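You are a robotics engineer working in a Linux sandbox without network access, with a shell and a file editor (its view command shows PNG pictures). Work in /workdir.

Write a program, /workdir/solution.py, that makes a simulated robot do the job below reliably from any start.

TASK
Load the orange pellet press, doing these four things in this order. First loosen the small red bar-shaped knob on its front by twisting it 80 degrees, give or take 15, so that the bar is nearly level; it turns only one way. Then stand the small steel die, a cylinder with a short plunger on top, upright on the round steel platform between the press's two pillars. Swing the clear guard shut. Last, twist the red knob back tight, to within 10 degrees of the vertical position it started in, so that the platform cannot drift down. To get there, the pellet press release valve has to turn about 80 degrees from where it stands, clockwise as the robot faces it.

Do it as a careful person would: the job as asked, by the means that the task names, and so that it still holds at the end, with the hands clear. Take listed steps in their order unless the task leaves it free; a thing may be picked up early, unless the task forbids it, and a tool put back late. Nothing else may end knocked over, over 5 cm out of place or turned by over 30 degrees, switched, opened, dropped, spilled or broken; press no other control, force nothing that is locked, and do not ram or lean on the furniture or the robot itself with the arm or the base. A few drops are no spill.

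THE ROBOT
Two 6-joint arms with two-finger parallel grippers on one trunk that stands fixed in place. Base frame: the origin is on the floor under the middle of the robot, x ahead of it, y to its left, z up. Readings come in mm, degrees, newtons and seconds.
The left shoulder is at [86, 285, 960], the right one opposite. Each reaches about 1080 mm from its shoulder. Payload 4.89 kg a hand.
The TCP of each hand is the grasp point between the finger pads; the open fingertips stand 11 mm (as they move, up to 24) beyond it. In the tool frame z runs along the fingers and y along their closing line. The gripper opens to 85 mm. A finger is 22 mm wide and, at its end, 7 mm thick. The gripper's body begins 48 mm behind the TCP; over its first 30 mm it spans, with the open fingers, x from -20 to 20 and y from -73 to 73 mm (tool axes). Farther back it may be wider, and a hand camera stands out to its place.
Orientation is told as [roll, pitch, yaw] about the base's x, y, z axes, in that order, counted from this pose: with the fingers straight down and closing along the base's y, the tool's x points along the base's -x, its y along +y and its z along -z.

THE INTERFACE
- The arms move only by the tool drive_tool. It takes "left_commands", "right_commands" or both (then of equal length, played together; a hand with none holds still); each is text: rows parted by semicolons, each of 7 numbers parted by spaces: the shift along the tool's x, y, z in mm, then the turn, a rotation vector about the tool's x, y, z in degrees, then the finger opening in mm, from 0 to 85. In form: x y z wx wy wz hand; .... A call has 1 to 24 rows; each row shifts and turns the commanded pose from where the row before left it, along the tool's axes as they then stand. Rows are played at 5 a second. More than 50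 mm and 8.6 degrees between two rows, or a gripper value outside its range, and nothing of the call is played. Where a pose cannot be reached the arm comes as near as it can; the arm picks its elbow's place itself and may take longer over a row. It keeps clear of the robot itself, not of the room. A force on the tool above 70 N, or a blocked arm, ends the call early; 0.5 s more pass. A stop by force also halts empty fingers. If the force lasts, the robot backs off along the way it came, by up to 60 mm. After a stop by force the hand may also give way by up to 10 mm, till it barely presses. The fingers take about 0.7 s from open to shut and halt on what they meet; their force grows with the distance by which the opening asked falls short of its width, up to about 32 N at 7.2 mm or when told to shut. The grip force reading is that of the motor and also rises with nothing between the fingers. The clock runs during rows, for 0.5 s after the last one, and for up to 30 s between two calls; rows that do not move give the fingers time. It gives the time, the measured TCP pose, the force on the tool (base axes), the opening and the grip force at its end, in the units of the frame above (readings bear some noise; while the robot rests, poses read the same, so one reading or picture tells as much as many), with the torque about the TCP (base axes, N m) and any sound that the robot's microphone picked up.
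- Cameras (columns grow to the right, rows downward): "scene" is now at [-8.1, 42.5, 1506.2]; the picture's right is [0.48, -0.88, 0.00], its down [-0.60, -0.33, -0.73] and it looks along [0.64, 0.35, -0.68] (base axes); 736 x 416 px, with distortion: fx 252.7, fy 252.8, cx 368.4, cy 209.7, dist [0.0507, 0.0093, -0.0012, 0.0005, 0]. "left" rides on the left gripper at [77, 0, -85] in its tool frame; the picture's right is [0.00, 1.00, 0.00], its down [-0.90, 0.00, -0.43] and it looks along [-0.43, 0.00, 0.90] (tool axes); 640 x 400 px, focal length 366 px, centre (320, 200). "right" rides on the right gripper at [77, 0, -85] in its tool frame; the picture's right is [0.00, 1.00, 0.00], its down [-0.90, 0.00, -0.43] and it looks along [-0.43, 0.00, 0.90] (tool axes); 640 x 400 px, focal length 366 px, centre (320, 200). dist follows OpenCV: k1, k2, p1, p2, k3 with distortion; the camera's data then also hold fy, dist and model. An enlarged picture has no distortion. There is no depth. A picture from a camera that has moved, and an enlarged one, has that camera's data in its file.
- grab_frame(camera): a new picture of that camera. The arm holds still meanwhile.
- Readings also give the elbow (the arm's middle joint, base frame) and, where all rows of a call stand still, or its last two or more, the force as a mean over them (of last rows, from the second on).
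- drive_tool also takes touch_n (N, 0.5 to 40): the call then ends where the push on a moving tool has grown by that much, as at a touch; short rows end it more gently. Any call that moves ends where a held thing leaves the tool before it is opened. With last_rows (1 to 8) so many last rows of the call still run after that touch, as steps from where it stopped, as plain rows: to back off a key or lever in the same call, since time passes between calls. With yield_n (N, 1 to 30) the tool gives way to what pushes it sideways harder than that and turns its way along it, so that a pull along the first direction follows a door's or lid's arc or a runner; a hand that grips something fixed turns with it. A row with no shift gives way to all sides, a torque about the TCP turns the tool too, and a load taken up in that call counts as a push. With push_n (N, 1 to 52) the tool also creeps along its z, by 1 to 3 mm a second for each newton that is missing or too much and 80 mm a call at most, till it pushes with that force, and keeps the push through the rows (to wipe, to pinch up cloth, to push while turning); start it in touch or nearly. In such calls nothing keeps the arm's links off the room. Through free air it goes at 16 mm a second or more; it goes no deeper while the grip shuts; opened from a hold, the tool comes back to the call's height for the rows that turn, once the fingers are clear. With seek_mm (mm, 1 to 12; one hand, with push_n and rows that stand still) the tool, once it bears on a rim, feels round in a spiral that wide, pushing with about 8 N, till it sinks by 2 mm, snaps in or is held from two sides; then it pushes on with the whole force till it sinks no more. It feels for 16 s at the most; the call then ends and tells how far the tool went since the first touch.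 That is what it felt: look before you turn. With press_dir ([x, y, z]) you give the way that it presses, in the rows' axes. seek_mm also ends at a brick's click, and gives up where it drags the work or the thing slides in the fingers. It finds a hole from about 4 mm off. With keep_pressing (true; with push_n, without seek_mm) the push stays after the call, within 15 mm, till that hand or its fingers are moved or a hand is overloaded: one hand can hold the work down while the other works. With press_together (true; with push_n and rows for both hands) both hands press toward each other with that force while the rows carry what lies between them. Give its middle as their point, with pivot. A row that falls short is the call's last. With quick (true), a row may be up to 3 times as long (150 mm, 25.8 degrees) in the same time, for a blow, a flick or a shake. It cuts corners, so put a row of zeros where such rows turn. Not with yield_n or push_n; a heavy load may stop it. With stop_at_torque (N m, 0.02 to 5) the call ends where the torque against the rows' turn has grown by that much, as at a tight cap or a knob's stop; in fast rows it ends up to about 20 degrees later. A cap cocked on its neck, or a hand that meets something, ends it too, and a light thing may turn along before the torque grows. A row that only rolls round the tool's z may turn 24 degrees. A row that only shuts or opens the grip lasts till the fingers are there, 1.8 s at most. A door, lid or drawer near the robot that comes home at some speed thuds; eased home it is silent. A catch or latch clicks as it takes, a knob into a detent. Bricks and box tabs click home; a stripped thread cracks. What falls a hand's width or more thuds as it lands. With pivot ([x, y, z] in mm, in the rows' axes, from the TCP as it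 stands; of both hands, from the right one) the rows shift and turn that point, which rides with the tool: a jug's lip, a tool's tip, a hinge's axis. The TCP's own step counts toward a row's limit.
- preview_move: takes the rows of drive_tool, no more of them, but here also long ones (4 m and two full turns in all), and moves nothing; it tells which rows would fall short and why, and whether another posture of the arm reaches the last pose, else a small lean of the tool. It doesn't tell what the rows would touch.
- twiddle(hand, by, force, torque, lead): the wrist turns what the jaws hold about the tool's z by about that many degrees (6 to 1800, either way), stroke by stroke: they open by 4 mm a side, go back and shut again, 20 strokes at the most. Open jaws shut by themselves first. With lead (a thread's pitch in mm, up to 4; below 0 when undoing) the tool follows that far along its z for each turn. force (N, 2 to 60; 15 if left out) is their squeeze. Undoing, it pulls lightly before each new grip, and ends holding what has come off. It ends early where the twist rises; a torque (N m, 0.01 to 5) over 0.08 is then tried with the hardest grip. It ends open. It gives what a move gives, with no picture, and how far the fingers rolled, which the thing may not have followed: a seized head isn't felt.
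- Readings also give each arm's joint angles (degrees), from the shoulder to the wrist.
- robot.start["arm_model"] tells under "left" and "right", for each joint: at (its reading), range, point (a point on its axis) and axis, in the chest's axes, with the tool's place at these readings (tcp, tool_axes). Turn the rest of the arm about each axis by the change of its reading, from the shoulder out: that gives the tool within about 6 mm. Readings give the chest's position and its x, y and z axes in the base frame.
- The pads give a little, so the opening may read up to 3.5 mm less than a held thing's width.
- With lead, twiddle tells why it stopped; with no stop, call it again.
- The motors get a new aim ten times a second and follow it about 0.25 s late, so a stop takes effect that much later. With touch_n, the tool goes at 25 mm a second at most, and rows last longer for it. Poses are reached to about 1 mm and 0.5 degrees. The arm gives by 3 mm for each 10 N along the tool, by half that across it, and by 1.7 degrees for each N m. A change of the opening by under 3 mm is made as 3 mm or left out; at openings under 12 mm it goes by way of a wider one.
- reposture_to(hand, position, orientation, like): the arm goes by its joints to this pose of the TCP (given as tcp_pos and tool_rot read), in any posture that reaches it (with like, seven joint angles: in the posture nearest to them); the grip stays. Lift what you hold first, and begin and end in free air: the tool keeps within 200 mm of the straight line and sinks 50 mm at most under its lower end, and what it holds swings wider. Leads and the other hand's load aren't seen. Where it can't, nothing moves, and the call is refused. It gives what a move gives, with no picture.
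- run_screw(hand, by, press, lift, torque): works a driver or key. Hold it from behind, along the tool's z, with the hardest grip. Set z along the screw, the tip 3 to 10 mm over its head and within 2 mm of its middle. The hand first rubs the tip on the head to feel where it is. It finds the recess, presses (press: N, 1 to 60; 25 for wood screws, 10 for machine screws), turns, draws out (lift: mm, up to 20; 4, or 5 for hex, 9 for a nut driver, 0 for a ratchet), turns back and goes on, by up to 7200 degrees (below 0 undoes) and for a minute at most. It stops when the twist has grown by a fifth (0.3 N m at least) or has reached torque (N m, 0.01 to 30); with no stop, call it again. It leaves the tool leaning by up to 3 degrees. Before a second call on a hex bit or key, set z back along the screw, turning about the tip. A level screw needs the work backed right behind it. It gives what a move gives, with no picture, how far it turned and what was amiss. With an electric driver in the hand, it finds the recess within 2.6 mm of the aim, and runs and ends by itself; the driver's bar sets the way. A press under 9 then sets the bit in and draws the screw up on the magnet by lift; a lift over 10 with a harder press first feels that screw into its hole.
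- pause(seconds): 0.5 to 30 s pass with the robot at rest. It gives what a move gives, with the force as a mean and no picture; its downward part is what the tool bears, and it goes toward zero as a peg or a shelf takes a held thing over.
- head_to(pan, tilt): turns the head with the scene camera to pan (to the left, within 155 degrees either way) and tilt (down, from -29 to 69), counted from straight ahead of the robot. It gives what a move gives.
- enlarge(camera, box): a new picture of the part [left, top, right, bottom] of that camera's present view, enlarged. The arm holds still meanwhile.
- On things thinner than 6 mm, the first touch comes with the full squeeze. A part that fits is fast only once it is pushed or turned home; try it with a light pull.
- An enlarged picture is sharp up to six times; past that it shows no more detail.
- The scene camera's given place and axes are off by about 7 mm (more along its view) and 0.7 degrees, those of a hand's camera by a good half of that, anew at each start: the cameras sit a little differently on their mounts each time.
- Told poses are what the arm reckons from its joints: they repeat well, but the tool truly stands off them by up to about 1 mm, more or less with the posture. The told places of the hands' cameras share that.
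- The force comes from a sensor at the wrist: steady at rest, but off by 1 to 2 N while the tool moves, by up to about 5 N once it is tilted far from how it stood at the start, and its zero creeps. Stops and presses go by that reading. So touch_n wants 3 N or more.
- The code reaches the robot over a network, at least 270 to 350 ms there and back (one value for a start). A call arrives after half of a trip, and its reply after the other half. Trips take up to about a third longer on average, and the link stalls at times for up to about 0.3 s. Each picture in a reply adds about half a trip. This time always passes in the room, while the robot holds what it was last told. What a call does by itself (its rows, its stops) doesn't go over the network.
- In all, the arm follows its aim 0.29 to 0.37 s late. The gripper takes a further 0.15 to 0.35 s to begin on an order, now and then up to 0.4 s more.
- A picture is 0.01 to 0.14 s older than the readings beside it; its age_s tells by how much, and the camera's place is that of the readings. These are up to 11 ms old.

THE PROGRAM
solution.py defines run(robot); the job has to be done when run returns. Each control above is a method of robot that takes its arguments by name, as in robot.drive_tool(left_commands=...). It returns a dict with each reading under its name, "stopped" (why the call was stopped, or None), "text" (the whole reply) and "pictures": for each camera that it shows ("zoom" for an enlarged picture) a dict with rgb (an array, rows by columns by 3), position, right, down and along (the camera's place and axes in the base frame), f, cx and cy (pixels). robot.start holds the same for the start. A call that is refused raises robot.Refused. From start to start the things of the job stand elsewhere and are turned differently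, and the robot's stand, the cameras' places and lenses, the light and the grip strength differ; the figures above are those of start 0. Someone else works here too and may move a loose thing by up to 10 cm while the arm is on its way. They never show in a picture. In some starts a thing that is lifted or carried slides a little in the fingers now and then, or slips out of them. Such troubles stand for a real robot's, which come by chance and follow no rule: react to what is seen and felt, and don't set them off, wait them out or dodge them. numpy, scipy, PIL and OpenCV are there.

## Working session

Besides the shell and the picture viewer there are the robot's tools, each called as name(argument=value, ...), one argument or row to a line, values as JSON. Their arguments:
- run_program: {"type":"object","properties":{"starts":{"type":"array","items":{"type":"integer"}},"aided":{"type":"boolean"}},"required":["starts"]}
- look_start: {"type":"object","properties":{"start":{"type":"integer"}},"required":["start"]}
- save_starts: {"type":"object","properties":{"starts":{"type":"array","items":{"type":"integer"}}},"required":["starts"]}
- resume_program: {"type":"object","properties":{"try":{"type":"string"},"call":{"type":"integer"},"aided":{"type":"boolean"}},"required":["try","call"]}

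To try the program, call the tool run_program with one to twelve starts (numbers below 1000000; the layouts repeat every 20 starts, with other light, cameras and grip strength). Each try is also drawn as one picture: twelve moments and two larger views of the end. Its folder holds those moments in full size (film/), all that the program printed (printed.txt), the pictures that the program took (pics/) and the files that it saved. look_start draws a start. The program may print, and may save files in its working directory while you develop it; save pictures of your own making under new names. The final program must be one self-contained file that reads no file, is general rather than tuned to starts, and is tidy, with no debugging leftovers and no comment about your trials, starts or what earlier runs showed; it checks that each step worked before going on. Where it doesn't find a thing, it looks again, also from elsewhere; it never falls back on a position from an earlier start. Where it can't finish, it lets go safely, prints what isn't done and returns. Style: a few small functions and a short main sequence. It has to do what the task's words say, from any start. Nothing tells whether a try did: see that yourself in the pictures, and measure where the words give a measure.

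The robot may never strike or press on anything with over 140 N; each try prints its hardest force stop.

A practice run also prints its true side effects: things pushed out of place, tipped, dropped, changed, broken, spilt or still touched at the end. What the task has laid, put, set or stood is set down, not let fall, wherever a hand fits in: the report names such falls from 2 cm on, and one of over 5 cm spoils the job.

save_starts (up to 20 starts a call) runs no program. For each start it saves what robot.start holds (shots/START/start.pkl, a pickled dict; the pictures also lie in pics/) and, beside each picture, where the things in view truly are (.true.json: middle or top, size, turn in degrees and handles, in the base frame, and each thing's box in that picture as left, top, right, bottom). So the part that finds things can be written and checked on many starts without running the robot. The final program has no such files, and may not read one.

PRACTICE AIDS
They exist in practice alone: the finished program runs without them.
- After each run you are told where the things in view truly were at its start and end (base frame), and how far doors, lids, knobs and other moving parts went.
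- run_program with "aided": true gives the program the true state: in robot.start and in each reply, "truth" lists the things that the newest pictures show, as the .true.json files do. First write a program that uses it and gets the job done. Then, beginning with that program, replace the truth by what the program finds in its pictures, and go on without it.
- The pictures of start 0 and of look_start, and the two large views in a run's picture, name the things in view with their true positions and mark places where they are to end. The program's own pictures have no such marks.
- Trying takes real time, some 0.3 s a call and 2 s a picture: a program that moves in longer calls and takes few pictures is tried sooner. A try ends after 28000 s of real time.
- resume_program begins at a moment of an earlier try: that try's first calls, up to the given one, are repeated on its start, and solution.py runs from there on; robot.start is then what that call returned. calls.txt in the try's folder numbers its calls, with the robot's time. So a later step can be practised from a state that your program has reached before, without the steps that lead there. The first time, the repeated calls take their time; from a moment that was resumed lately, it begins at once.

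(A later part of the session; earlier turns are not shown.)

```bash
cd /workdir/dev && cat p2_arm.py
```

```text
# ---------------------------------------------------------------- the arms

FINGERS_DOWN = spin(Y, 180)
FINGERS_AHEAD = spin(Y, -90) @ spin(X, 180)
HAND_CAMERA = shift(77, 0, -85) @ spin(Y, -25.5)
JOINT_LOW = np.array([-167, -92, 4, -63, -167, -173])
JOINT_HIGH = np.array([167, 109, 161, 270, 167, 173])
JOINT_STEP = np.array([2.5, 2.5, 3.5, 6.0, 6.0, 7.0])
REST = np.array([-10.0, -25.0, 95.0, -30.0, -90.0, 0.0])


def aim(heading, dip):
    """The tool's axes with the fingers along a heading, dipped below level, and the camera on top."""
    return spin(Z, heading) @ spin(Y, dip) @ FINGERS_AHEAD


def link_poses(hand, joints):
    """Base-frame poses of the shoulder, upper arm, forearm, wrist and tool."""
    side, q = SIDE[hand], np.moveaxis(joints, -1, 0)
    shoulder = shift(60, 420 * side, 960) @ spin(Z, -side * q[0])
    upper = shoulder @ spin(Y, q[1])
    fore = upper @ shift(z=425) @ spin(Y, q[2])
    wrist = fore @ shift(0, -134 * side, 392) @ spin(Y, -q[3])
    tool = wrist @ shift(x=100) @ spin(X, side * (q[4] - 90)) @ spin(Z, side * q[5]) @ shift(z=-242) @ FINGERS_DOWN
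    return shoulder, upper, fore, wrist, tool


def solve_joints(hand, flip, pose):
    """Joint angles for base-frame tool poses, with the wrist flipped to +1 or -1; NaN where out of reach."""
    side, along = SIDE[hand], pose[..., :3, 2]
    centre = pose[..., :3, 3] - 242 * along - [60, 420 * side, 960]
    with np.errstate(invalid="ignore", divide="ignore"):
        heading = np.arctan2(centre[..., 1], centre[..., 0]) + side * np.arcsin(134 / norm(centre[..., :2], axis=-1))
        to_plane = spin(Z, -np.degrees(heading))[..., :3, :3]
        centre, along, tool_x = (np.einsum("...ij,...j", to_plane, v) for v in (centre, along, pose[..., :3, 0]))
        pitch = np.arctan2(-flip * along[..., 0], -flip * along[..., 2])
        link = np.stack([np.cos(pitch), 0 * pitch, -np.sin(pitch)], -1)
        out, _, up = np.moveaxis(centre - 100 * link, -1, 0)
        elbow = np.arccos((out ** 2 + up ** 2 - 425 ** 2 - 392 ** 2) / (2 * 425 * 392))
        lift = np.arctan2(out, up) - np.arctan2(392 * np.sin(elbow), 425 + 392 * np.cos(elbow))
        bend = flip * np.arccos(np.clip(-side * along[..., 1], -1, 1))
        roll = np.arctan2(side * (tool_x * np.cross(along, link)).sum(-1), -(tool_x * link).sum(-1))
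        joints = np.degrees(np.stack([-side * heading, lift, elbow, lift + elbow - pitch, bend, roll], -1))
        joints[..., 3] = (joints[..., 3] + 76) % 360 - 76
    return joints


def fingertip(opening):
    """How far the fingertips stand beyond the TCP."""
    return np.sqrt(57.15 ** 2 - (opening / 2 - 4.8) ** 2) - 32.5


def arm_balls(hand, joints, opening):
    """Balls (x, y, z, radius) in the base frame that cover the shoulder and upper arm, the forearm, and the rest."""
    inward, half, tip = -SIDE[hand], opening / 2, fingertip(opening)
    finger = [(7, half + 3.5, tip - 4, 4), (6, half + 6, tip - 25, 7), (6, half + 22, tip - 46, 9),
              (6, 54 + opening / 9, -63 - opening / 5.5, 9)]
    links = (
        [(0, 0, -110, 75), (0, 0, 10, 70), (0, 70 * inward, 0, 70)],
        [(0, 140 * inward, z, 72 if z in (0, 425) else 58) for z in np.linspace(0, 425, 7)],
        [(0, 0, 0, 68), (0, 70 * inward, 0, 68), (0, 0, 60, 55), (0, -20 * inward, 392, 47), (0, 70 * inward, 392, 45)]
        + [(0, 7 * inward, z, 42) for z in np.linspace(80, 392, 13)],
        [(x, 0, 0, 47) for x in (-22, 40)],
        [(0, 0, z, 44) for z in (-264, -225)] + [(0, 0, z, 39) for z in (-185, -150, -115)]
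        + [(0, 0, -70, 25), (80, 0, -92, 20)] + [(-50, y, z, 6) for y in (-10, 10) for z in (-80, -108)]
        + [(i * x, j * y, z, r) for x, y, z, r in finger for i in (1, -1) for j in (1, -1)])
    balls = []
    for pose, link in zip(link_poses(hand, joints), map(np.array, links)):
        centres = apply(pose, link[:, :3])
        balls.append(np.concatenate([centres, np.broadcast_to(link[:, 3:], centres.shape[:-1] + (1,))], -1))
    return np.concatenate(balls[:2], -2), balls[2], np.concatenate(balls[3:], -2)


def gaps_to_balls(balls, others):
    a, b = balls[..., :3], others[..., :3]
    squared = (a * a).sum(-1)[..., :, None] + (b * b).sum(-1)[..., None, :] - 2 * a @ np.swapaxes(b, -1, -2)
    return (np.sqrt(np.abs(squared)) - others[..., None, :, 3]).min(-1) - balls[..., 3]


Solid = namedtuple("Solid", "pose half rounded")


def box(low, high, pose=np.eye(4)):
    return Solid(pose @ shift(*np.add(low, high) / 2), np.subtract(high, low) / 2, False)


def post(x, y, low, high, radius):
    return Solid(shift(x, y, (low + high) / 2), np.array([radius, (high - low) / 2]), True)


def gaps_to_solids(balls, solids):
    centres, nearest = balls[..., :3].reshape(-1, 3).T.astype(np.float32), np.inf
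    for pose, half, rounded in solids:
        into = inv(pose).astype(np.float32)
        local = np.abs(into[:3, :3] @ centres + into[:3, 3:])
        outside = (np.stack([norm(local[:2], axis=0), local[2]]) if rounded else local) - np.float32(half)[:, None]
        nearest = np.minimum(nearest, norm(np.maximum(outside, 0), axis=0) + np.minimum(outside.max(0), 0))
    return nearest.reshape(balls.shape[:-1]) - balls[..., 3]


# ---------------------------------------------------------------- the robot and what it knows

TRUNK = [box((-130, -600, 740), (165, 600, 797)), box((-120, -30, 797), (-20, 30, 1450)),
         box((-130, -110, 1430), (50, 110, 1620))]
FIXTURES = {
    "bench": box(*BENCH), "body": box(*BODY), "beam": box(BEAM[0], (70, 120, 1176)),
    "left pillar": post(20, 90, PRESS_TOP, 1110, 16), "right pillar": post(20, -90, PRESS_TOP, 1110, 16),
    "platform": post(0, 0, PRESS_TOP, PLATFORM_TOP, 42), "anvil": post(0, 0, 1075, 1110, 22),
    "gauge": box((-165, 14, 866), (-130, 106, 958)), "valve": box((-166, -84, 886), (-130, -36, 934)),
    "lever": box((-17, -17, -20), (17, 17, 385), shift(90, -170, 1015) @ spin(Y, -47)),
    "mill": box(*MILL), "motor": box((-120, -1050, 850), (130, -800, 1010)),
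    "wall": box((380, -2500, 0), (500, 1200, 2500)), "shelf": box((180, -700, 1500), (400, 300, 2000)),
    "cabinet": box((-700, 700, 0), (400, 1200, 2000))}


def valve_pose(angle):
    return shift(*VALVE_AT) @ spin(X, angle)


def guard_pose(angle):
    return shift(*HINGE_AT) @ spin(Z, -angle)


def die_pose(states):
    """The frame of the die's foot. A state is the place under its middle, where it leans to, and how far."""
    x, y, z, heading, tilt = np.moveaxis(states, -1, 0)
    middle = DIE_HEIGHT / 2 * np.abs(np.cos(np.radians(tilt))) + DIE_RADIUS * np.sin(np.radians(tilt))
    return shift(x, y, z + middle) @ spin(Z, heading) @ spin(Y, tilt) @ shift(z=-DIE_HEIGHT / 2)


class Cell:
    """The robot, its latest readings, and what it has found out about the bench."""

    def __init__(self, robot):
        self.robot, self.now = robot, dict(robot.start)
        self.opening = dict.fromkeys(SIDE, 85.0)
        self.press = dict.fromkeys(("scene", *SIDE), np.eye(4))     # the press in the base frame, as each camera has it
        self.mount = {}                 # how each checked camera truly sits, counted from its told pose
        self.things = {}                # the solids that the arms keep off, by name
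        self.refused = {hand: [] for hand in SIDE}                  # postures that the robot would not take
        self.valve = VALVE_TIGHT
        self.rng = np.random.default_rng(0)

    @property
    def surveyed(self):
        return [hand for hand in SIDE if hand in self.mount]

    def call(self, control, **arguments):
        try:
            reply = getattr(self.robot, control)(**arguments)
        except self.robot.Refused as refusal:
            raise Trouble(f"{control} was refused: {refusal}") from refusal
        self.now.update(reply)
        return reply

    def joints(self, hand):
        return np.delete(self.now[f"{hand}_joint angles"], 2)

    def tool(self, hand):
        turned = Rotation.from_euler("xyz", self.now[f"{hand}_tool_rot"], degrees=True).as_rotvec(degrees=True)
        return inv(self.press[hand]) @ rigid(self.now[f"{hand}_tcp_pos"], turned) @ FINGERS_DOWN

    def drive(self, hand, poses, step=45.0, turn=8.0, still=0, **options):
        """Move the tool straight through the poses; returns why it was stopped, or None."""
        rows, here = [], self.tool(hand)
        for there in poses:
            change = inv(here) @ there
            twist = Rotation.from_matrix(change[:3, :3]).as_rotvec(degrees=True)
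            count = int(max(norm(change[:3, 3]) / step, norm(twist) / turn)) + 1
            for done in range(count):
                rows.append([*Rotation.from_rotvec(-twist * done / count, degrees=True).apply(change[:3, 3] / count),
                             *twist / count])
            here = there
        rows = [" ".join(f"{v:.3f}" for v in (*row, self.opening[hand])) for row in rows + [[0] * 6] * still]
        for first in range(0, len(rows), 24):
            reply = self.call("drive_tool", **{f"{hand}_commands": ";".join(rows[first:first + 24])}, **options)
            if "out of reach" in reply["text"]:
                raise Trouble(f"the {hand} hand fell short")
            if reply["stopped"]:
                return reply["stopped"]
        return None

    def move(self, hand, poses, **options):
        """Like drive, for moves that must not be stopped."""
        stopped = self.drive(hand, poses, **options)
        if stopped:
            raise Trouble(f"the {hand} hand was stopped: {stopped}")

    def reposture(self, hand, joints, splits=2):
        """Go by the joints, never stopping with the wrist straight; a hop that is refused is made in halves."""
        joints = np.array([*joints[:4], np.copysign(max(abs(joints[4]), 6), joints[4]), joints[5]])
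        pose = link_poses(hand, joints)[-1] @ FINGERS_DOWN
        angles = Rotation.from_matrix(pose[:3, :3]).as_euler("xyz", degrees=True)
        try:
            stopped = self.call("reposture_to", hand=hand, position=pose[:3, 3].tolist(), orientation=angles.tolist(),
                                like=np.insert(joints, 2, 0).tolist())["stopped"]
        except Trouble:
            if not splits:
                raise
            self.reposture(hand, (self.joints(hand) + joints) / 2, splits - 1)
            stopped = self.reposture(hand, joints, splits - 1)
        if stopped or np.abs(self.joints(hand) - joints).max() > 12:
            self.refused[hand].append(joints)
            raise Trouble(f"the {hand} arm did not get where it should: {stopped or 'it took another posture'}")

    def grip(self, hand, opening):
        """Set the fingers; returns their width."""
        self.opening[hand] = opening
        self.drive(hand, [], still=3)
        return self.now[f"{hand}_grip_width"]

    def risk(self, hand, joints, opening, skip=(), load=None, other_arm=REST):
        """How near the postures come to any obstacle or limit: about 0 in the clear, over BLOCKED in touch.

        Things named in skip don't count; load is a ball, in the tool's frame, that the hand carries.
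        """
        valid = ((joints > JOINT_LOW) & (joints < JOINT_HIGH)).all(-1)
        for refused in self.refused[hand]:
            valid &= np.abs(joints - refused).max(-1) > 12
        risk, joints = np.full(valid.shape, 10 * BLOCKED), joints[valid]
        if not len(joints):
            return risk
        upper, fore, lower = arm_balls(hand, joints, opening)
        if load is not None:
            centre = apply(link_poses(hand, joints)[-1], load[None, :3])
            lower = np.concatenate([lower, np.insert(centre, 3, load[3], -1)], -2)
        moving = np.concatenate([upper[:, 5:], fore, lower], -2)
        solids = [solid for name, solid in self.things.items() if name not in skip]
        gaps = np.concatenate([
            gaps_to_solids(moving, TRUNK + [(self.press[hand] @ pose, *shape) for pose, *shape in solids]),
            gaps_to_balls(moving, np.concatenate(arm_balls(OTHER[hand], other_arm, 85))) - 20,
            gaps_to_balls(lower, upper) - 10,
            gaps_to_balls(lower[:, 7:], fore) - 10], -1)
        least = gaps.min(-1)
        strained = np.exp(-joints[:, 2] / 10) + np.exp(np.minimum(-joints[:, 1] - 52, 20) / 7)
        risk[valid] = (np.exp(-np.maximum(gaps, 0) / 10).sum(-1) + strained
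                       + np.where(least < 1, BLOCKED - least + 1, 0))
        return risk


# ---------------------------------------------------------------- planning

BLOCKED = 100.0
Plan = namedtuple("Plan", "cost hand flip path joints")


def path_costs(cell, hand, flip, paths, opening, skip=()):
    """The joints along each of the paths (options x poses) and its cost, which is BLOCKED or more if it won't do."""
    joints = solve_joints(hand, flip, cell.press[hand] @ paths)
    smooth = (np.abs(np.diff(joints, axis=1)) < 45).all((1, 2)) & np.isfinite(joints).all((1, 2))
    cost = np.full(len(paths), 10 * BLOCKED)
    q = joints[smooth]
    near_singular = np.exp(-(90 - np.abs(np.abs(q[..., 4]) - 90)) / 8) * 8
    far = np.abs(q[:, 0] - cell.joints(hand)).max(-1) / 500
    cost[smooth] = (cell.risk(hand, q, opening, skip) + near_singular).max(1) + far
    return joints, cost


def choose(cell, paths, opening, bias=0.0, hands=tuple(SIDE), skip=()):
    """The hand, wrist flip and path with the most room."""
    plans = []
    for hand, flip in itertools.product(hands, (-1, 1)):
        joints, cost = path_costs(cell, hand, flip, paths, opening, skip)
        index = np.argmin(cost + bias)
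        plans.append(Plan((cost + bias)[index], hand, flip, paths[index], joints[index]))
    best = min(plans, key=lambda plan: plan.cost)
    if best.cost >= BLOCKED:
        raise Trouble("no hand has room to get there")
    return best


def trace(corners, step):
    """States along a line of corners, at most a step apart."""
    return np.concatenate([corners[:1]] + [np.linspace(a, b, int(norm((b - a) / step)) + 2)[1:]
                                           for a, b in zip(corners, corners[1:])])


def route(rng, straight, step, risk_of):
    """Shift the inner corners of a line until it is clear; where that gets stuck, begin anew from a wider detour."""
    def rate(corners):
        risks = risk_of(trace(corners, step))
        return risks.sum() + 0.03 * len(risks), risks.max(), corners

    def bend(corners, spread):
        chosen = rng.random((len(corners) - 2, 1)) < 0.7
        shifts = chosen * spread * step * rng.normal(size=(rng.choice([1, len(chosen)]), len(step)))
        return corners + np.pad(shifts, ((1, 1), (0, 0)))

    enough = min(BLOCKED, risk_of(straight[[0, -1]]).max() + 0.2)
    limit = max(BLOCKED, risk_of(straight[:1])[0] + 0.2)
    for detour in (0, 6, 12, 12, 18, 18):
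        best = min((rate(bend(straight, detour)) for _ in range(1 + 8 * detour)), key=itemgetter(0))
        for _ in range(300):
            if best[1] < enough:
                break
            best = min(best, rate(bend(best[2], rng.choice([1, 3, 8]))), key=itemgetter(0))
        if best[1] < limit:
            return best[2]
    raise Trouble("no clear way was found")


def travel(cell, hand, goal):
    """Bring the empty hand to the joint angles, round whatever is in the way."""
    start = cell.joints(hand)
    if np.abs(start - goal).max() < 1.5:
        return
    corners = route(cell.rng, np.linspace(start, goal, 4), JOINT_STEP,
                    lambda joints: cell.risk(hand, joints, cell.opening[hand], other_arm=cell.joints(OTHER[hand])))
    for joints in trace(corners, 12 * JOINT_STEP)[1:]:
        cell.reposture(hand, joints)


def withdraw(cell, hand, distance):
    """Draw the hand away from its work: straight back if there is room, else more upward or outward."""
    here = cell.tool(hand)
    upward, outward = grid((0, 0.5, 1.5, 5), (0, 1))
    ways = unit(np.column_stack([-outward, 0 * upward, upward]) - here[:3, 2])
    paths = shift(*ways.T[..., None] * np.linspace(0.2, 1, 5) * distance) @ here
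    joints = solve_joints(hand, np.sign(cell.joints(hand)[4]), cell.press[hand] @ paths)
    cost = cell.risk(hand, joints, cell.opening[hand]).sum(1) + 3 * (upward + outward)
    cell.move(hand, paths[cost.argmin(), -1:], step=20)


def rest(cell, but=None):
    for hand in sorted(set(SIDE) - {but}, reverse=True):
        travel(cell, hand, REST)
```

```bash
cd /workdir/dev && cat p4_steps.py
```

```text
# ---------------------------------------------------------------- the valve

def valve_path(angles, lean, slant, roll):
    """Tool poses that hold the bar at these angles, with the fingertips just short of its wider stem.

    The hand leans along the bar, and slants down a little so that the fingers' links clear the bench.
    """
    lean, slant, roll = (np.asarray(value)[..., None] for value in (lean, slant, roll))
    depth = 8 * np.cos(np.radians(lean)) - 5 * np.sin(np.radians(lean)) - 2.5
    return (shift(*VALVE_AT) @ spin(Y, slant) @ spin(X, angles) @ aim(0, lean - slant) @ spin(Z, roll)
            @ shift(z=depth - fingertip(12)))


def read_valve(picture):
    return read_angle(picture, valve_pose, np.arange(-10, 101, 1), VALVE_BAR, 4, 2, 0.45)


def plan_twist(cell, start, goal):
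    lean, slant, roll = grid(np.arange(10, 61, 5), (4, 7, 10, 14), (0, 180))
    arcs = valve_path(np.linspace(start, goal, 9), lean, slant, roll)
    paths = np.concatenate([arcs[:, :1] @ shift(z=[-50, -25]), arcs, arcs[:, -1:] @ shift(z=[-25, -50])], 1)
    return choose(cell, paths, 30, lean / 40 + (slant > 10), skip=["valve"])


def twist_valve(cell, start, goal):
    """Grip the bar, turn it and let go; returns the angle that it is then seen at."""
    plan = plan_twist(cell, start, goal)
    hand, path = plan.hand, plan.path
    go_to(cell, hand, plan.flip, path[0], 30)
    try:
        cell.move(hand, path[1:3], step=5, touch_n=8)
        width = cell.grip(hand, 0)
        if not 7 < width < 20:
            raise Trouble(f"the fingers shut to {width} mm, not on the valve's bar")
        cell.move(hand, cell.tool(hand) @ inv(path[2]) @ path[3:-2], turn=4)
    finally:
        cell.grip(hand, 30)
        cell.move(hand, [cell.tool(hand) @ shift(z=-50)], step=20)
    return read_valve(take(cell, hand))


def look_at_valve(cell):
    for dips in ((25, 35), (45, 55), (15, 20)):
        with suppress(Trouble):
            angle = read_valve(hand_view(cell, cell.surveyed, VALVE_AT, (250, 320, 400), np.arange(-40, 41, 10), dips))
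            if angle is not None:
                return angle
    raise Trouble("the valve's bar is not seen")


def set_valve(cell, goal, tolerance):
    """Turn the bar to the goal; what it lags behind the fingers is added to the next twist."""
    lag = 0
    for slack in range(5):
        try:
            angle = twist_valve(cell, cell.valve, goal + lag)
            if angle is not None:
                lag = np.clip(lag + goal - angle, -18, 18)
        except Trouble as trouble:
            print(f"Trying the valve again: {trouble}")
            angle, lag = None, lag / 2
        cell.valve = look_at_valve(cell) if angle is None else angle
        if abs(cell.valve - goal) <= tolerance + slack:
            return
    raise Trouble("the valve does not get to its angle")


# ---------------------------------------------------------------- the die

STAND_OFF = 85
HEADINGS = np.arange(-174, 175, 6)
DIPS, ROLLS = grid((-60, -45, -30, -15, 0, 8, 12, 16, 20, 25, 30, 36, 42, 46, 49, 52, 56, 62, 72, 84), (0, 180))
# the tool in the die's frame, with the fingers round its body above the middle
GRIPS = shift(z=31 + 6 * np.sin(np.radians(2 * DIPS))) @ aim(0, DIPS) @ spin(Z, ROLLS) @ shift(z=-2 - abs(DIPS) / 7)
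PLATFORM = np.array([0, 0, PLATFORM_TOP, 0, 0])
STOPOVERS = np.array([(-88, y, PRESS_TOP, 0, 0) for y in (-45, -100, -155, 10)]
                     + [(x, y, BENCH_TOP, 0, 0) for x, y in ((-220, -150), (-220, -260), (-100, -300))])
LYING_STOPOVERS = np.array([(*place, BENCH_TOP, heading, 90) for place in ((-220, -270), (-90, -340))
                            for heading in (-130, 180, 130)])
Carry = namedtuple("Carry", "hand flip grip heading target way")


def turned(die, headings):
    return die + np.multiply.outer(headings, [0, 0, 0, 1, 0])


def clear_of(die):
    """The state in the free, just before the die goes to its place or after it has left it."""
    return die + {PLATFORM_TOP: [-88, 0, 14, 0, 0], PRESS_TOP: [0, 0, 34, 0, 0], BENCH_TOP: [0, 0, 25, 0, 0]}[die[2]]


def grips_at(cell, die, hand, flip):
    """For each of the grips and headings: the cost of taking or leaving the die so, then the joint angles.

    A standing die is alike from all sides. A fallen one may be taken only a little askew: the fingers square it.
    """
    allowed = np.abs(HEADINGS) <= (24 if die[4] else 180)
    held, free = ((die_pose(turned(state, HEADINGS[allowed])) @ GRIPS[:, None]).reshape(-1, 1, 4, 4)
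                  for state in (die, clear_of(die)))
    paths = np.concatenate([held @ shift(z=[-STAND_OFF, -40, 0]), free], 1)
    joints, cost = path_costs(cell, hand, flip, paths, 80, skip=["die"])
    grip, heading = grid(range(len(GRIPS)), HEADINGS[allowed])
    cost += ROLLS[grip] / 90 + (8 + np.abs(heading) if die[4] else BLOCKED * (DIPS[grip] < 5))
    if die[2] == PLATFORM_TOP:
        cost += np.abs(heading) / 60 + BLOCKED * ((DIPS > 16) | (ROLLS > 0))[grip]
    table = np.full((len(GRIPS), len(HEADINGS), 7), BLOCKED, np.float32)
    table[:, allowed] = np.column_stack([cost, np.nan_to_num(joints[:, -1])]).reshape(len(GRIPS), -1, 7)
    return table


def carry_way(cell, hand, flip, grip, start, end):
    """Tool poses that carry the die between two states, low over the bench and never beyond its edge."""
    def risk_of(states):
        joints = solve_joints(hand, flip, cell.press[hand] @ die_pose(states) @ grip)
        risk = cell.risk(hand, joints, 56, skip=["die"], load=np.append((inv(grip) @ [0, 0, 28, 1])[:3], 36))
        if len(states) > 2:
            risk[1:] += BLOCKED * (np.abs(np.diff(joints, axis=0)).max(-1) > 20)
            risk += np.nan_to_num(states[:, 2] - ground(*states.T[:2])).clip(0) / 500
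        return risk + BLOCKED * (states[:, 0] < min(BENCH[0][0] + 60, start[0]))

    end = end - [0, 0, 0, 360 * round((end[3] - start[3]) / 360), 0]
    straight = np.linspace(start, end, 30)
    gaps = gaps_to_solids(straight[:, :4] * [1, 1, 0, 0] + [0, 0, 900, 60], [FIXTURES["body"]])
    corners = np.array([start, *[straight[max(0, np.argmax(gaps < 0) - 1)]] * 2, end])
    corners[1:3, 2] = start[2], end[2]
    step = np.array([20, 20, 20, 5, 5 if start[4] > end[4] else 1e-3])
    return die_pose(trace(route(cell.rng, corners, step, risk_of), step)) @ grip


def plan_carry(cell, die):
    """Plan the next leg of the die's way: onto the platform if one grip allows it, else to a stopover."""
    arms = list(itertools.product(SIDE, (-1, 1)))
    places = [die, PLATFORM, *(place for place in STOPOVERS if norm(place - die) > 30)]
    if die[4]:
        places += [die * [1, 1, 1, 0, 0], *(place for place in LYING_STOPOVERS if norm(place - die) > 30)]
    grips = np.array([[grips_at(cell, place, *arm) for arm in arms] for place in places])
    best = grips[1:, ..., 0].min(-1)
    legs = (best[:, None] + best[None]).min((2, 3)) + 1
    onward = np.append(0, (legs[1:] + np.append(0, legs[1:, 0])).min(1))
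    taking, leaving = grips[0, ..., :, None, :], grips[1:, ..., None, :, :]
    swing = np.abs(taking[..., 1:] - leaving[..., 1:]).max(-1) / 100
    totals = taking[..., 0] + leaving[..., 0] + swing ** 3 + onward[:, None, None, None, None]
    for _ in range(12):
        place, arm, grip, *ends = np.unravel_index(totals.argmin(), totals.shape)
        if totals.min() >= BLOCKED:
            break
        start, end = (turned(at, HEADINGS[i]) for at, i in zip((die, places[place + 1]), ends))
        with suppress(Trouble):
            way = carry_way(cell, *arms[arm], GRIPS[grip], clear_of(start), clear_of(end))
            return Carry(*arms[arm], GRIPS[grip], HEADINGS[ends[0]], end, way)
        totals[:, arm] += 0.5
        totals[place, arm] += 0.5
        totals[place, arm, grip] = BLOCKED
    raise Trouble("no grip takes the die any nearer to the platform")


def is_at(die, state, tolerance=6):
    """Whether the die was seen, and both its ends are near where they would be in that state."""
    ends = np.array([[0, 0, 0], [0, 0, PLUNGER_TOP]])
    return die is not None and norm(apply(die_pose(die), ends) - apply(die_pose(state), ends), axis=1).max() < tolerance


def holds_die(cell, hand):
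    return cell.opening[hand] == 0 and abs(cell.now[f"{hand}_grip_width"] - 2 * DIE_RADIUS) < 5


def held_die(cell, hand, grip, target):
    """The place under the held die, which is turned as for the target, as the camera sees it now."""
    expected = cell.tool(hand) @ inv(grip)
    slid = np.column_stack(grid(np.arange(-16, 17, 2), (-3, 0, 3), np.arange(-20, 13, 2)))
    foot = die_pose(target)[:3, 3] - target[:3]
    states = np.column_stack([apply(expected, slid) - foot, np.tile(target[3:], (len(slid), 1))])
    score, die = fit_die(take(cell, hand), states, 1.3)
    if not holds_die(cell, hand):
        raise Trouble("the die is no longer in the fingers")
    return die[:3] if score > SURE else expected[:3, 3] - foot


def pick_up(cell, hand, die, grasp):
    cell.move(hand, [grasp @ shift(z=-55)], step=20)
    cell.move(hand, [grasp], step=5, touch_n=6)
    seen = sight_die(cell, hand, die, 60)
    if seen is not None and norm(seen[:2] - die[:2]) > 8:
        raise Trouble("the die has been moved")
    width = cell.grip(hand, 0)
    if not holds_die(cell, hand):
        raise Trouble(f"the fingers shut to {width} mm, not on the die")


def touch_down(cell, hand, depth):
    """Lower the die until it bears on what is under it."""
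    if not cell.drive(hand, [shift(z=-depth) @ cell.tool(hand)], step=1.0, touch_n=4):
        raise Trouble("nothing was felt under the die")


def set_down(cell, hand, grip, target):
    """Put the held die on the target. Under the anvil there is little room, so the platform's rim is felt first."""
    on_platform = target[2] == PLATFORM_TOP
    offset = target[:3] + ([-44, 0, 9] if on_platform else [0, 0, 9]) - held_die(cell, hand, grip, target)
    cell.move(hand, [shift(z=max(offset[2], 0)) @ cell.tool(hand), shift(*offset) @ cell.tool(hand)], step=12)
    touch_down(cell, hand, 22)
    if on_platform:
        inward = target[:2] - held_die(cell, hand, grip, target)[:2]
        raised = shift(z=3.5) @ cell.tool(hand)
        cell.move(hand, [raised], step=2)
        if cell.drive(hand, [shift(*inward) @ raised], step=3, touch_n=8):
            cell.move(hand, [shift(x=-44) @ raised], step=8)
            raise Trouble("the die did not go in under the anvil")
        touch_down(cell, hand, 10)


def move_die(cell, die):
    """One leg of the die's way. Returns where the die is then seen, or None if the hand's camera has lost it."""
    note_die(cell, die)
    plan = plan_carry(cell, die)
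    hand = plan.hand
    go_to(cell, hand, plan.flip, die_pose(turned(die, plan.heading)) @ plan.grip @ shift(z=-STAND_OFF), 80)
    seen = sight_die(cell, hand, die, 140)
    if not is_at(seen, die):
        return seen
    try:
        pick_up(cell, hand, seen, die_pose(turned(seen, plan.heading)) @ plan.grip)
        cell.move(hand, [shift(z=3) @ cell.tool(hand), *plan.way], step=22, turn=6)
        set_down(cell, hand, plan.grip, plan.target)
        note_die(cell, plan.target)
    except Trouble as trouble:
        print(f"Looking for the die again: {trouble}")
        if holds_die(cell, hand):
            cell.drive(hand, [shift(z=-190) @ cell.tool(hand)], step=3, touch_n=4)
    cell.grip(hand, 80)
    here = cell.tool(hand)[:3, 3]
    withdraw(cell, hand, STAND_OFF)
    return sight_die(cell, hand, here, 160)


def load_die(cell):
    die = find_die(cell)
    for _ in range(20):
        try:
            die = move_die(cell, die)
        except Trouble as trouble:
            print(f"Trying the die again: {trouble}")
            die = None
        if is_at(die, PLATFORM, 7):
            note_die(cell, die)
            return
        if die is None:
            cell.things.pop("die", None)
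            die = find_die(cell)
    raise Trouble("the die does not get onto the platform")


# ---------------------------------------------------------------- the guard

def guard_path(angles, dip, first, last):
    """Tool poses whose shut fingertips bear on the pane's outside, turning from one heading to another."""
    dip, first, last = (np.asarray(value)[..., None] for value in (dip, first, last))
    tips = (guard_pose(angles) @ [-11, -170, 1082, 1])[:, :3]
    return shift(*tips.T) @ aim(last + (first - last) * angles / GUARD_OPEN, dip) @ shift(z=4 - fingertip(0))


def read_guard(cell):
    for dips in ((30, 40), (15, 25), (50, 60)):
        with suppress(Trouble):
            picture = hand_view(cell, cell.surveyed, (-130, 20, 1040), (380, 450), np.arange(-30, 51, 10), dips)
            angle = read_angle(picture, guard_pose, np.arange(-2, 116, 0.5), GUARD_PANE, 0.5, 6, 0.4)
            if angle is not None:
                note_guard(cell, angle)
                return angle
    raise Trouble("the guard is not seen")


def push_guard(cell, start, force):
    """Swing the guard round with the shut fingertips and press it home."""
    dip, first, last = grid((30, 40, 50, 60), np.arange(-80, -29, 10), np.arange(-30, 31, 10))
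    arcs = guard_path(np.linspace(start + 20, 4, 17), dip, first, last)
    paths = np.concatenate([shift(z=60) @ arcs[:, :1], arcs], 1)
    plan = choose(cell, paths, 0, dip / 100 + np.abs(last) / 100, skip=["guard"])
    hand, path = plan.hand, plan.path
    go_to(cell, hand, plan.flip, path[0], 0)
    try:
        cell.move(hand, path[1:], step=14, turn=4)
        cell.drive(hand, [shift(x=22) @ path[-1]], step=1.5, touch_n=force)
    finally:
        note_guard(cell, 0)
        withdraw(cell, hand, 70)


def shut_guard(cell):
    angle = read_guard(cell)
    for force in (10, 25, 40):
        try:
            push_guard(cell, angle, force)
        except Trouble as trouble:
            print(f"Trying the guard again: {trouble}")
        angle = read_guard(cell)
        if angle < 2:
            return
    raise Trouble(f"the guard stays {angle} degrees open")


# ---------------------------------------------------------------- the job

def run(robot):
    cell = Cell(robot)
    steps = [("find the press and the die", lambda: look_round(cell)),
             ("loosen the valve", lambda: set_valve(cell, VALVE_LOOSE, 6)),
             ("stand the die on the platform", lambda: load_die(cell)),
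             ("shut the guard", lambda: shut_guard(cell)),
             ("tighten the valve", lambda: set_valve(cell, VALVE_TIGHT, 4)),
             ("clear the hands", lambda: rest(cell))]
    for done, (name, step) in enumerate(steps):
        try:
            step()
        except Trouble as trouble:
            print(f"Stopped: {trouble}. Not done: {', '.join(name for name, _ in steps[done:])}.")
            with suppress(Trouble):
                rest(cell)
            return
    print("The press is loaded.")
```

```bash
cd /workdir/dev && cat mkprobe.py hooks_probe.py hooks.py t11.py; ls ../runs | tail -5
```

```text
from fake import *
rng=np.random.default_rng(0); out=[]
c,d=make(12); note_die(c,np.r_[d,0,0])
for h in SIDE: setq(c,h,REST)
P=c.press['left']; c.things['beam']=box(*BEAM); c.things['b1']=post(15,90,1160,1180,25); c.things['b2']=post(15,-90,1160,1180,25); known=[(P@s[0],*s[1:]) for n,s in c.things.items() if n in('bench','body','beam')]
groups={'cap':[3],'inner':[4],'tube0':[6,7,8,9],'tube1':[10,11,12],'tube2':[13,14,15,16]}
q=rng.uniform(JOINT_LOW,JOINT_HIGH,(2500000,6)); q[:,0]=rng.uniform(-20,70,len(q)); q[:,1]=rng.uniform(0,100,len(q)); q=q[(np.abs(np.abs(q[:,4])-90)<55)&(q[:,2]>25)]
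found={g:[] for g in groups}
for b in np.array_split(q,300):
    up,fo,lo=arm_balls('left',b,85); B=np.concatenate([fo,lo],1); g=gaps_to_solids(B,known); m=g.min(1); k=g.argmin(1)
    ok=(m>25)&(m<45)&(k<18)
    if not ok.any(): continue
    b,B,g,k,m=b[ok],B[ok],g[ok],k[ok],m[ok]; r=c.risk('left',b,85)
    for i in np.where(r<1.0)[0]:
        name=[n for n,v in groups.items() if k[i] in v]
        if not name: continue
        n=unit(np.array([gaps_to_solids(B[i,k[i]][None]+np.r_[e,0],known)[0]-m[i] for e in np.eye(3)]))
        T=link_poses('left',b[i]); qs=solve_joints('left',np.sign(b[i,4]),shift(*(-n[:,None]*np.linspace(0,m[i]+2,6)))@T[-1])
        if not np.isfinite(qs).all() or (qs<JOINT_LOW+5).any() or (qs>JOINT_HIGH-5).any() or np.abs(qs-b[i]).max()>15: continue
        up2,fo2,lo2=arm_balls('left',qs[-1],85); B2=np.concatenate([fo2,lo2]); allg=gaps_to_solids(B2,[(P@s[0],*s[1:]) for s in c.things.values()]+TRUNK)
        far=norm(B2[:,:3]-B2[k[i],:3],axis=1)>(60 if k[i]<5 or k[i]>17 else 110)
        if allg[k[i]]>3 or allg[far].min()<15 or gaps_to_solids(up2[5:],known+TRUNK).min()<15: continue
        link=T[2] if k[i]<18 else T[3] if k[i]<20 else T[4]
        found[name[0]].append((b[i],-n,link[:3,:3].T@-n))
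for gname,f in found.items():
    pick=[]
    for e in f:
        if all(np.dot(e[2],p[2])<0.9 for p in pick) and len(pick)<5 and (gname!='cap' or np.abs(e[2]).min()>0.42 or abs(e[2][0])>0.95 or abs(e[2][1])<0.1 and abs(e[2][0])>.5): pick.append(e)
    print(gname,len(f),[e[2].round(1).tolist() for e in pick]); out+=[(gname,e[0].round(2).tolist(),e[1].round(3).tolist()) for e in pick]
open('hooks_probe.py','w').write(f'''

_PROBES={out}
def _run(robot):
    cell=Cell(robot); look_round(cell); rest(cell); P=shift(750,300); cell.press["left"]=P
    known=[(P@s[0],*s[1:]) for s in (box(*BENCH),box(*BODY),box(*BEAM))]
    for name,q,n in _PROBES:
        try:
            travel(cell,"left",np.array(q)); T0=cell.tool("left"); hit=None
            for s in np.arange(2,60,2.0):
                cell.drive("left",[shift(*np.array(n)*s)@T0],step=4)
                line=[l for l in cell.now["text"].split("\\n") if "leant" in l]
                if line or cell.now["stopped"]: hit=line or cell.now["stopped"]; break
            up,fo,lo=arm_balls("left",cell.joints("left"),85); g=gaps_to_solids(np.concatenate([fo,lo]),known); T=link_poses("left",cell.joints("left"))
            link=T[2] if g.argmin()<18 else T[3] if g.argmin()<20 else T[4]
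            print(name,g.argmin(),"gap",g.min().round(1),"dir",(link[:3,:3].T@n).round(2).tolist(),str(hit)[10:60].replace("leant on something",""))
            cell.drive("left",[T0],step=10)
        except Trouble as t: print(name,t)
''')


_PROBES=[('cap', [47.56, 48.37, 93.75, -53.77, -102.5, 67.76], [-0.0, -0.0, -1.0]), ('cap', [32.17, 42.28, 129.55, 252.98, 128.02, 132.52], [0.885, -0.0, -0.465]), ('cap', [59.57, 69.13, 46.52, 111.64, -118.15, 2.31], [-0.0, -0.0, -1.0]), ('cap', [67.53, 77.93, 33.09, 144.13, -98.81, 48.29], [0.668, -0.0, -0.744]), ('cap', [15.51, 46.59, 134.47, -52.49, 63.74, -18.3], [0.99, -0.0, -0.142]), ('tube0', [37.98, 87.16, 114.23, 37.91, -44.75, 164.51], [0.906, -0.0, -0.423]), ('tube2', [18.57, 55.85, 27.66, 50.3, -121.48, -70.64], [-0.0, -0.0, -1.0])]
def _run(robot):
    cell=Cell(robot); look_round(cell); rest(cell); P=shift(750,300); cell.press["left"]=P
    known=[(P@s[0],*s[1:]) for s in (box(*BENCH),box(*BODY),box(*BEAM))]
    for name,q,n in _PROBES:
        try:
            travel(cell,"left",np.array(q)); T0=cell.tool("left"); hit=None
            for s in np.arange(2,60,2.0):
                cell.drive("left",[shift(*np.array(n)*s)@T0],step=4)
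                line=[l for l in cell.now["text"].split("\n") if "leant" in l]
                if line or cell.now["stopped"]: hit=line or cell.now["stopped"]; break
            up,fo,lo=arm_balls("left",cell.joints("left"),85); g=gaps_to_solids(np.concatenate([fo,lo]),known); T=link_poses("left",cell.joints("left"))
            link=T[2] if g.argmin()<18 else T[3] if g.argmin()<20 else T[4]
            print(name,g.argmin(),"gap",g.min().round(1),"dir",(link[:3,:3].T@n).round(2).tolist(),str(hit)[10:60].replace("leant on something",""))
            cell.drive("left",[T0],step=10)
        except Trouble as t: print(name,t)


# ---- development hooks
import pickle, time, sys, traceback
np.set_printoptions(precision=1, suppress=True, linewidth=250)
_LOG = []; _PICS = []; _T = {}
def _log(*a): _LOG.append(" ".join(str(x) for x in a))
def _wrap(name, show=lambda a, r: r):
    f = globals()[name]
    def g(*a, **k):
        t = time.process_time()
        try: r = f(*a, **k)
        except Trouble as e: _log("  !", name, "TROUBLE", e); raise
        _log("  >", name, show(a, r), f"cpu {time.process_time() - t:.1f}"); return r
    globals()[name] = g
def _pp(T): return np.r_[T[:2, 3], np.degrees(np.arctan2(T[1, 0], T[0, 0]))].round(2).tolist()
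_wrap("fit_press", lambda a, r: (r, a[1][0].camera, r and _pp(a[0].press[a[1][0].camera]), r and a[0].mount[a[1][0].camera][:3, 3]))
_wrap("choose", lambda a, r: (round(float(r.cost), 2), r.hand, r.flip, r.path[0][:3, 2].round(2).tolist(), r.joints[0]))
_wrap("plan_carry", lambda a, r: (a[1], r.hand, r.flip, (lambda k: (int(DIPS[k]), int(ROLLS[k])))(np.abs(GRIPS - r.grip).sum((1, 2)).argmin()), int(r.heading), r.target, len(r.way)))
_wrap("search_die", lambda a, r: (r[1], round(float(r[0]), 2))); _wrap("read_angle"); _wrap("held_die"); _wrap("route", lambda a, r: (len(trace(r, a[2])), round(float(a[3](trace(r, a[2])).max()), 2)))
_match = Picture.match
def _m(s, o, p, b):
    r = _match(s, o, p, b); _T["last"] = r.max(); _T["top"] = max(_T.get("top", 0), r.max()); return r
Picture.match = _m
_l0 = _log
def _log(*a):
    if len(a) > 1 and isinstance(a[1], str) and a[1] in ("fit_press", "held_die", "read_angle"): a = a + (f"score last {_T.get('last', 0):.2f} top {_T.get('top', 0):.2f}",); _T.clear()
    _l0(*a)
_call = Cell.call
def _c(s, control, **k):
    r = _call(s, control, **k); n = s.now
    if control == "drive_tool":
        h = "left" if "left_commands" in k else "right"; T = s.tool(h)
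        extra = [l for l in r["text"].split("\n") if not l.startswith(("time", "left_", "right_", "chest", "head", "truth", "left joints", "right joints", "stopped"))]
        _log(f"{n['time']:.1f} {h[0]} x{k[h + '_commands'].count(';') + 1}", {a: b for a, b in k.items() if "commands" not in a} or "", T[:3, 3], "F", s.press[h][:3, :3].T @ n[h + "_contact_force"], "T", n[h + "_torque"], "w", n[h + "_grip_width"], n[h + "_finger_force"], (r["stopped"] or "")[:75], extra or "")
    elif control == "reposture_to":
        h = k["hand"]; extra = [l for l in r["text"].split("\n") if not l.startswith(("time", "left_", "right_", "chest", "head", "truth", "left joints", "right joints"))]
        _log(f"{n['time']:.1f} {h[0]} rep", s.joints(h), "err", np.abs(s.joints(h) - np.delete(k["like"], 2)).max().round(1), extra or "")
    elif "pictures" in r and r["pictures"]:
        cam = k["camera"]; data = list(r["pictures"].values())[0]
        _PICS.append(dict(camera=cam, data={**data, "rgb": cv2.imencode(".png", data["rgb"])[1]}, press=s.press.get(cam), mount=s.mount.get(cam), truth=r.get("truth"), where=[f.name for f in traceback.extract_stack()][-7:], now={a: b for a, b in n.items() if a not in ("pictures", "text", "arm_model")}))
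        tr = r.get("truth") or []; tr = tr["things"] if isinstance(tr, dict) else tr; out = {}
        for t in tr:
            if t["name"] == "filled pellet die" and cam in s.press: out["die"] = (apply(inv(s.press[cam]), np.array([t["centre"]]))[0] - [0, 0, 22], t.get("tilt"))
            if t["name"].endswith(("valve", "guard")): out[t["name"][-5:]] = t["now"]
        _log(f"{n['time']:.1f} pic#{len(_PICS) - 1} {cam}", out or "")
    return r
Cell.call = _c
_run = run
def run(robot):
    if robot.start["time"] > 1:
        robot.start["pictures"] = robot.grab_frame(camera="scene")["pictures"]; sv = set_valve
        def skip(cell, goal, tol):
            if goal > 40: cell.valve = 79
            else: sv(cell, goal, tol)
        globals()["set_valve"] = skip
    try: _run(robot)
    finally:
        open("log.txt", "w").write("\n".join(_LOG) + "\n"); pickle.dump(_PICS, open("pics.pkl", "wb"))
from fake import *
import re
PR=eval(re.search(r'_PROBES=(.*)',open('hooks_probe.py').read())[1]); c,d=make(12); P=c.press['left']
known=[(P@s[0],*s[1:]) for n,s in c.things.items() if n in('bench','body')]
for (name,q,n),gap in zip(PR,(-14.7,8.9,-4,-11.2,30.3,-9.9,-16.6,-12.4,-12.3,-1.2)):
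    q=np.array(q); T=link_poses('left',q)[-1]; qs=solve_joints('left',np.sign(q[4]),shift(*(np.array(n)[:,None]*np.arange(0,60,.5)))@T)
    up,fo,lo=arm_balls('left',qs,85); B=np.concatenate([fo,lo],1); g=gaps_to_solids(B,known).min(1); i=np.abs(g-gap).argmin()
    L=link_poses('left',qs[i]); F=inv(P)@L[2]@shift(z=392)
    # nearest obstacle points in the frame of the forearm's end
    pts=np.concatenate([np.column_stack(grid([-130],np.arange(-200,131,4),np.arange(850,971,4))),np.column_stack(grid(np.arange(-130,131,4),[-200],np.arange(850,971,4))),np.column_stack(grid(np.arange(-130,131,4),np.arange(-200,131,4),[970])),np.column_stack(grid(np.arange(-320,300,4),np.arange(-600,300,4),[850]))])
    loc=apply(inv(F),pts); k=norm(loc,axis=1).argmin(); ax=np.hypot(loc[:,0],loc[:,1]); m=(loc[:,2]<0)&(loc[:,2]>-392); j=np.where(m,ax,1e9).argmin()
    print(name,gap,'s',i/2,qs[i].round(),why(c,'left',qs[i],85),'| end',F[:3,3].round(),'near',loc[k].round(),'tube',loc[j].round())
025_start303
025_start312
025_start315
025_start318
026_start312
```

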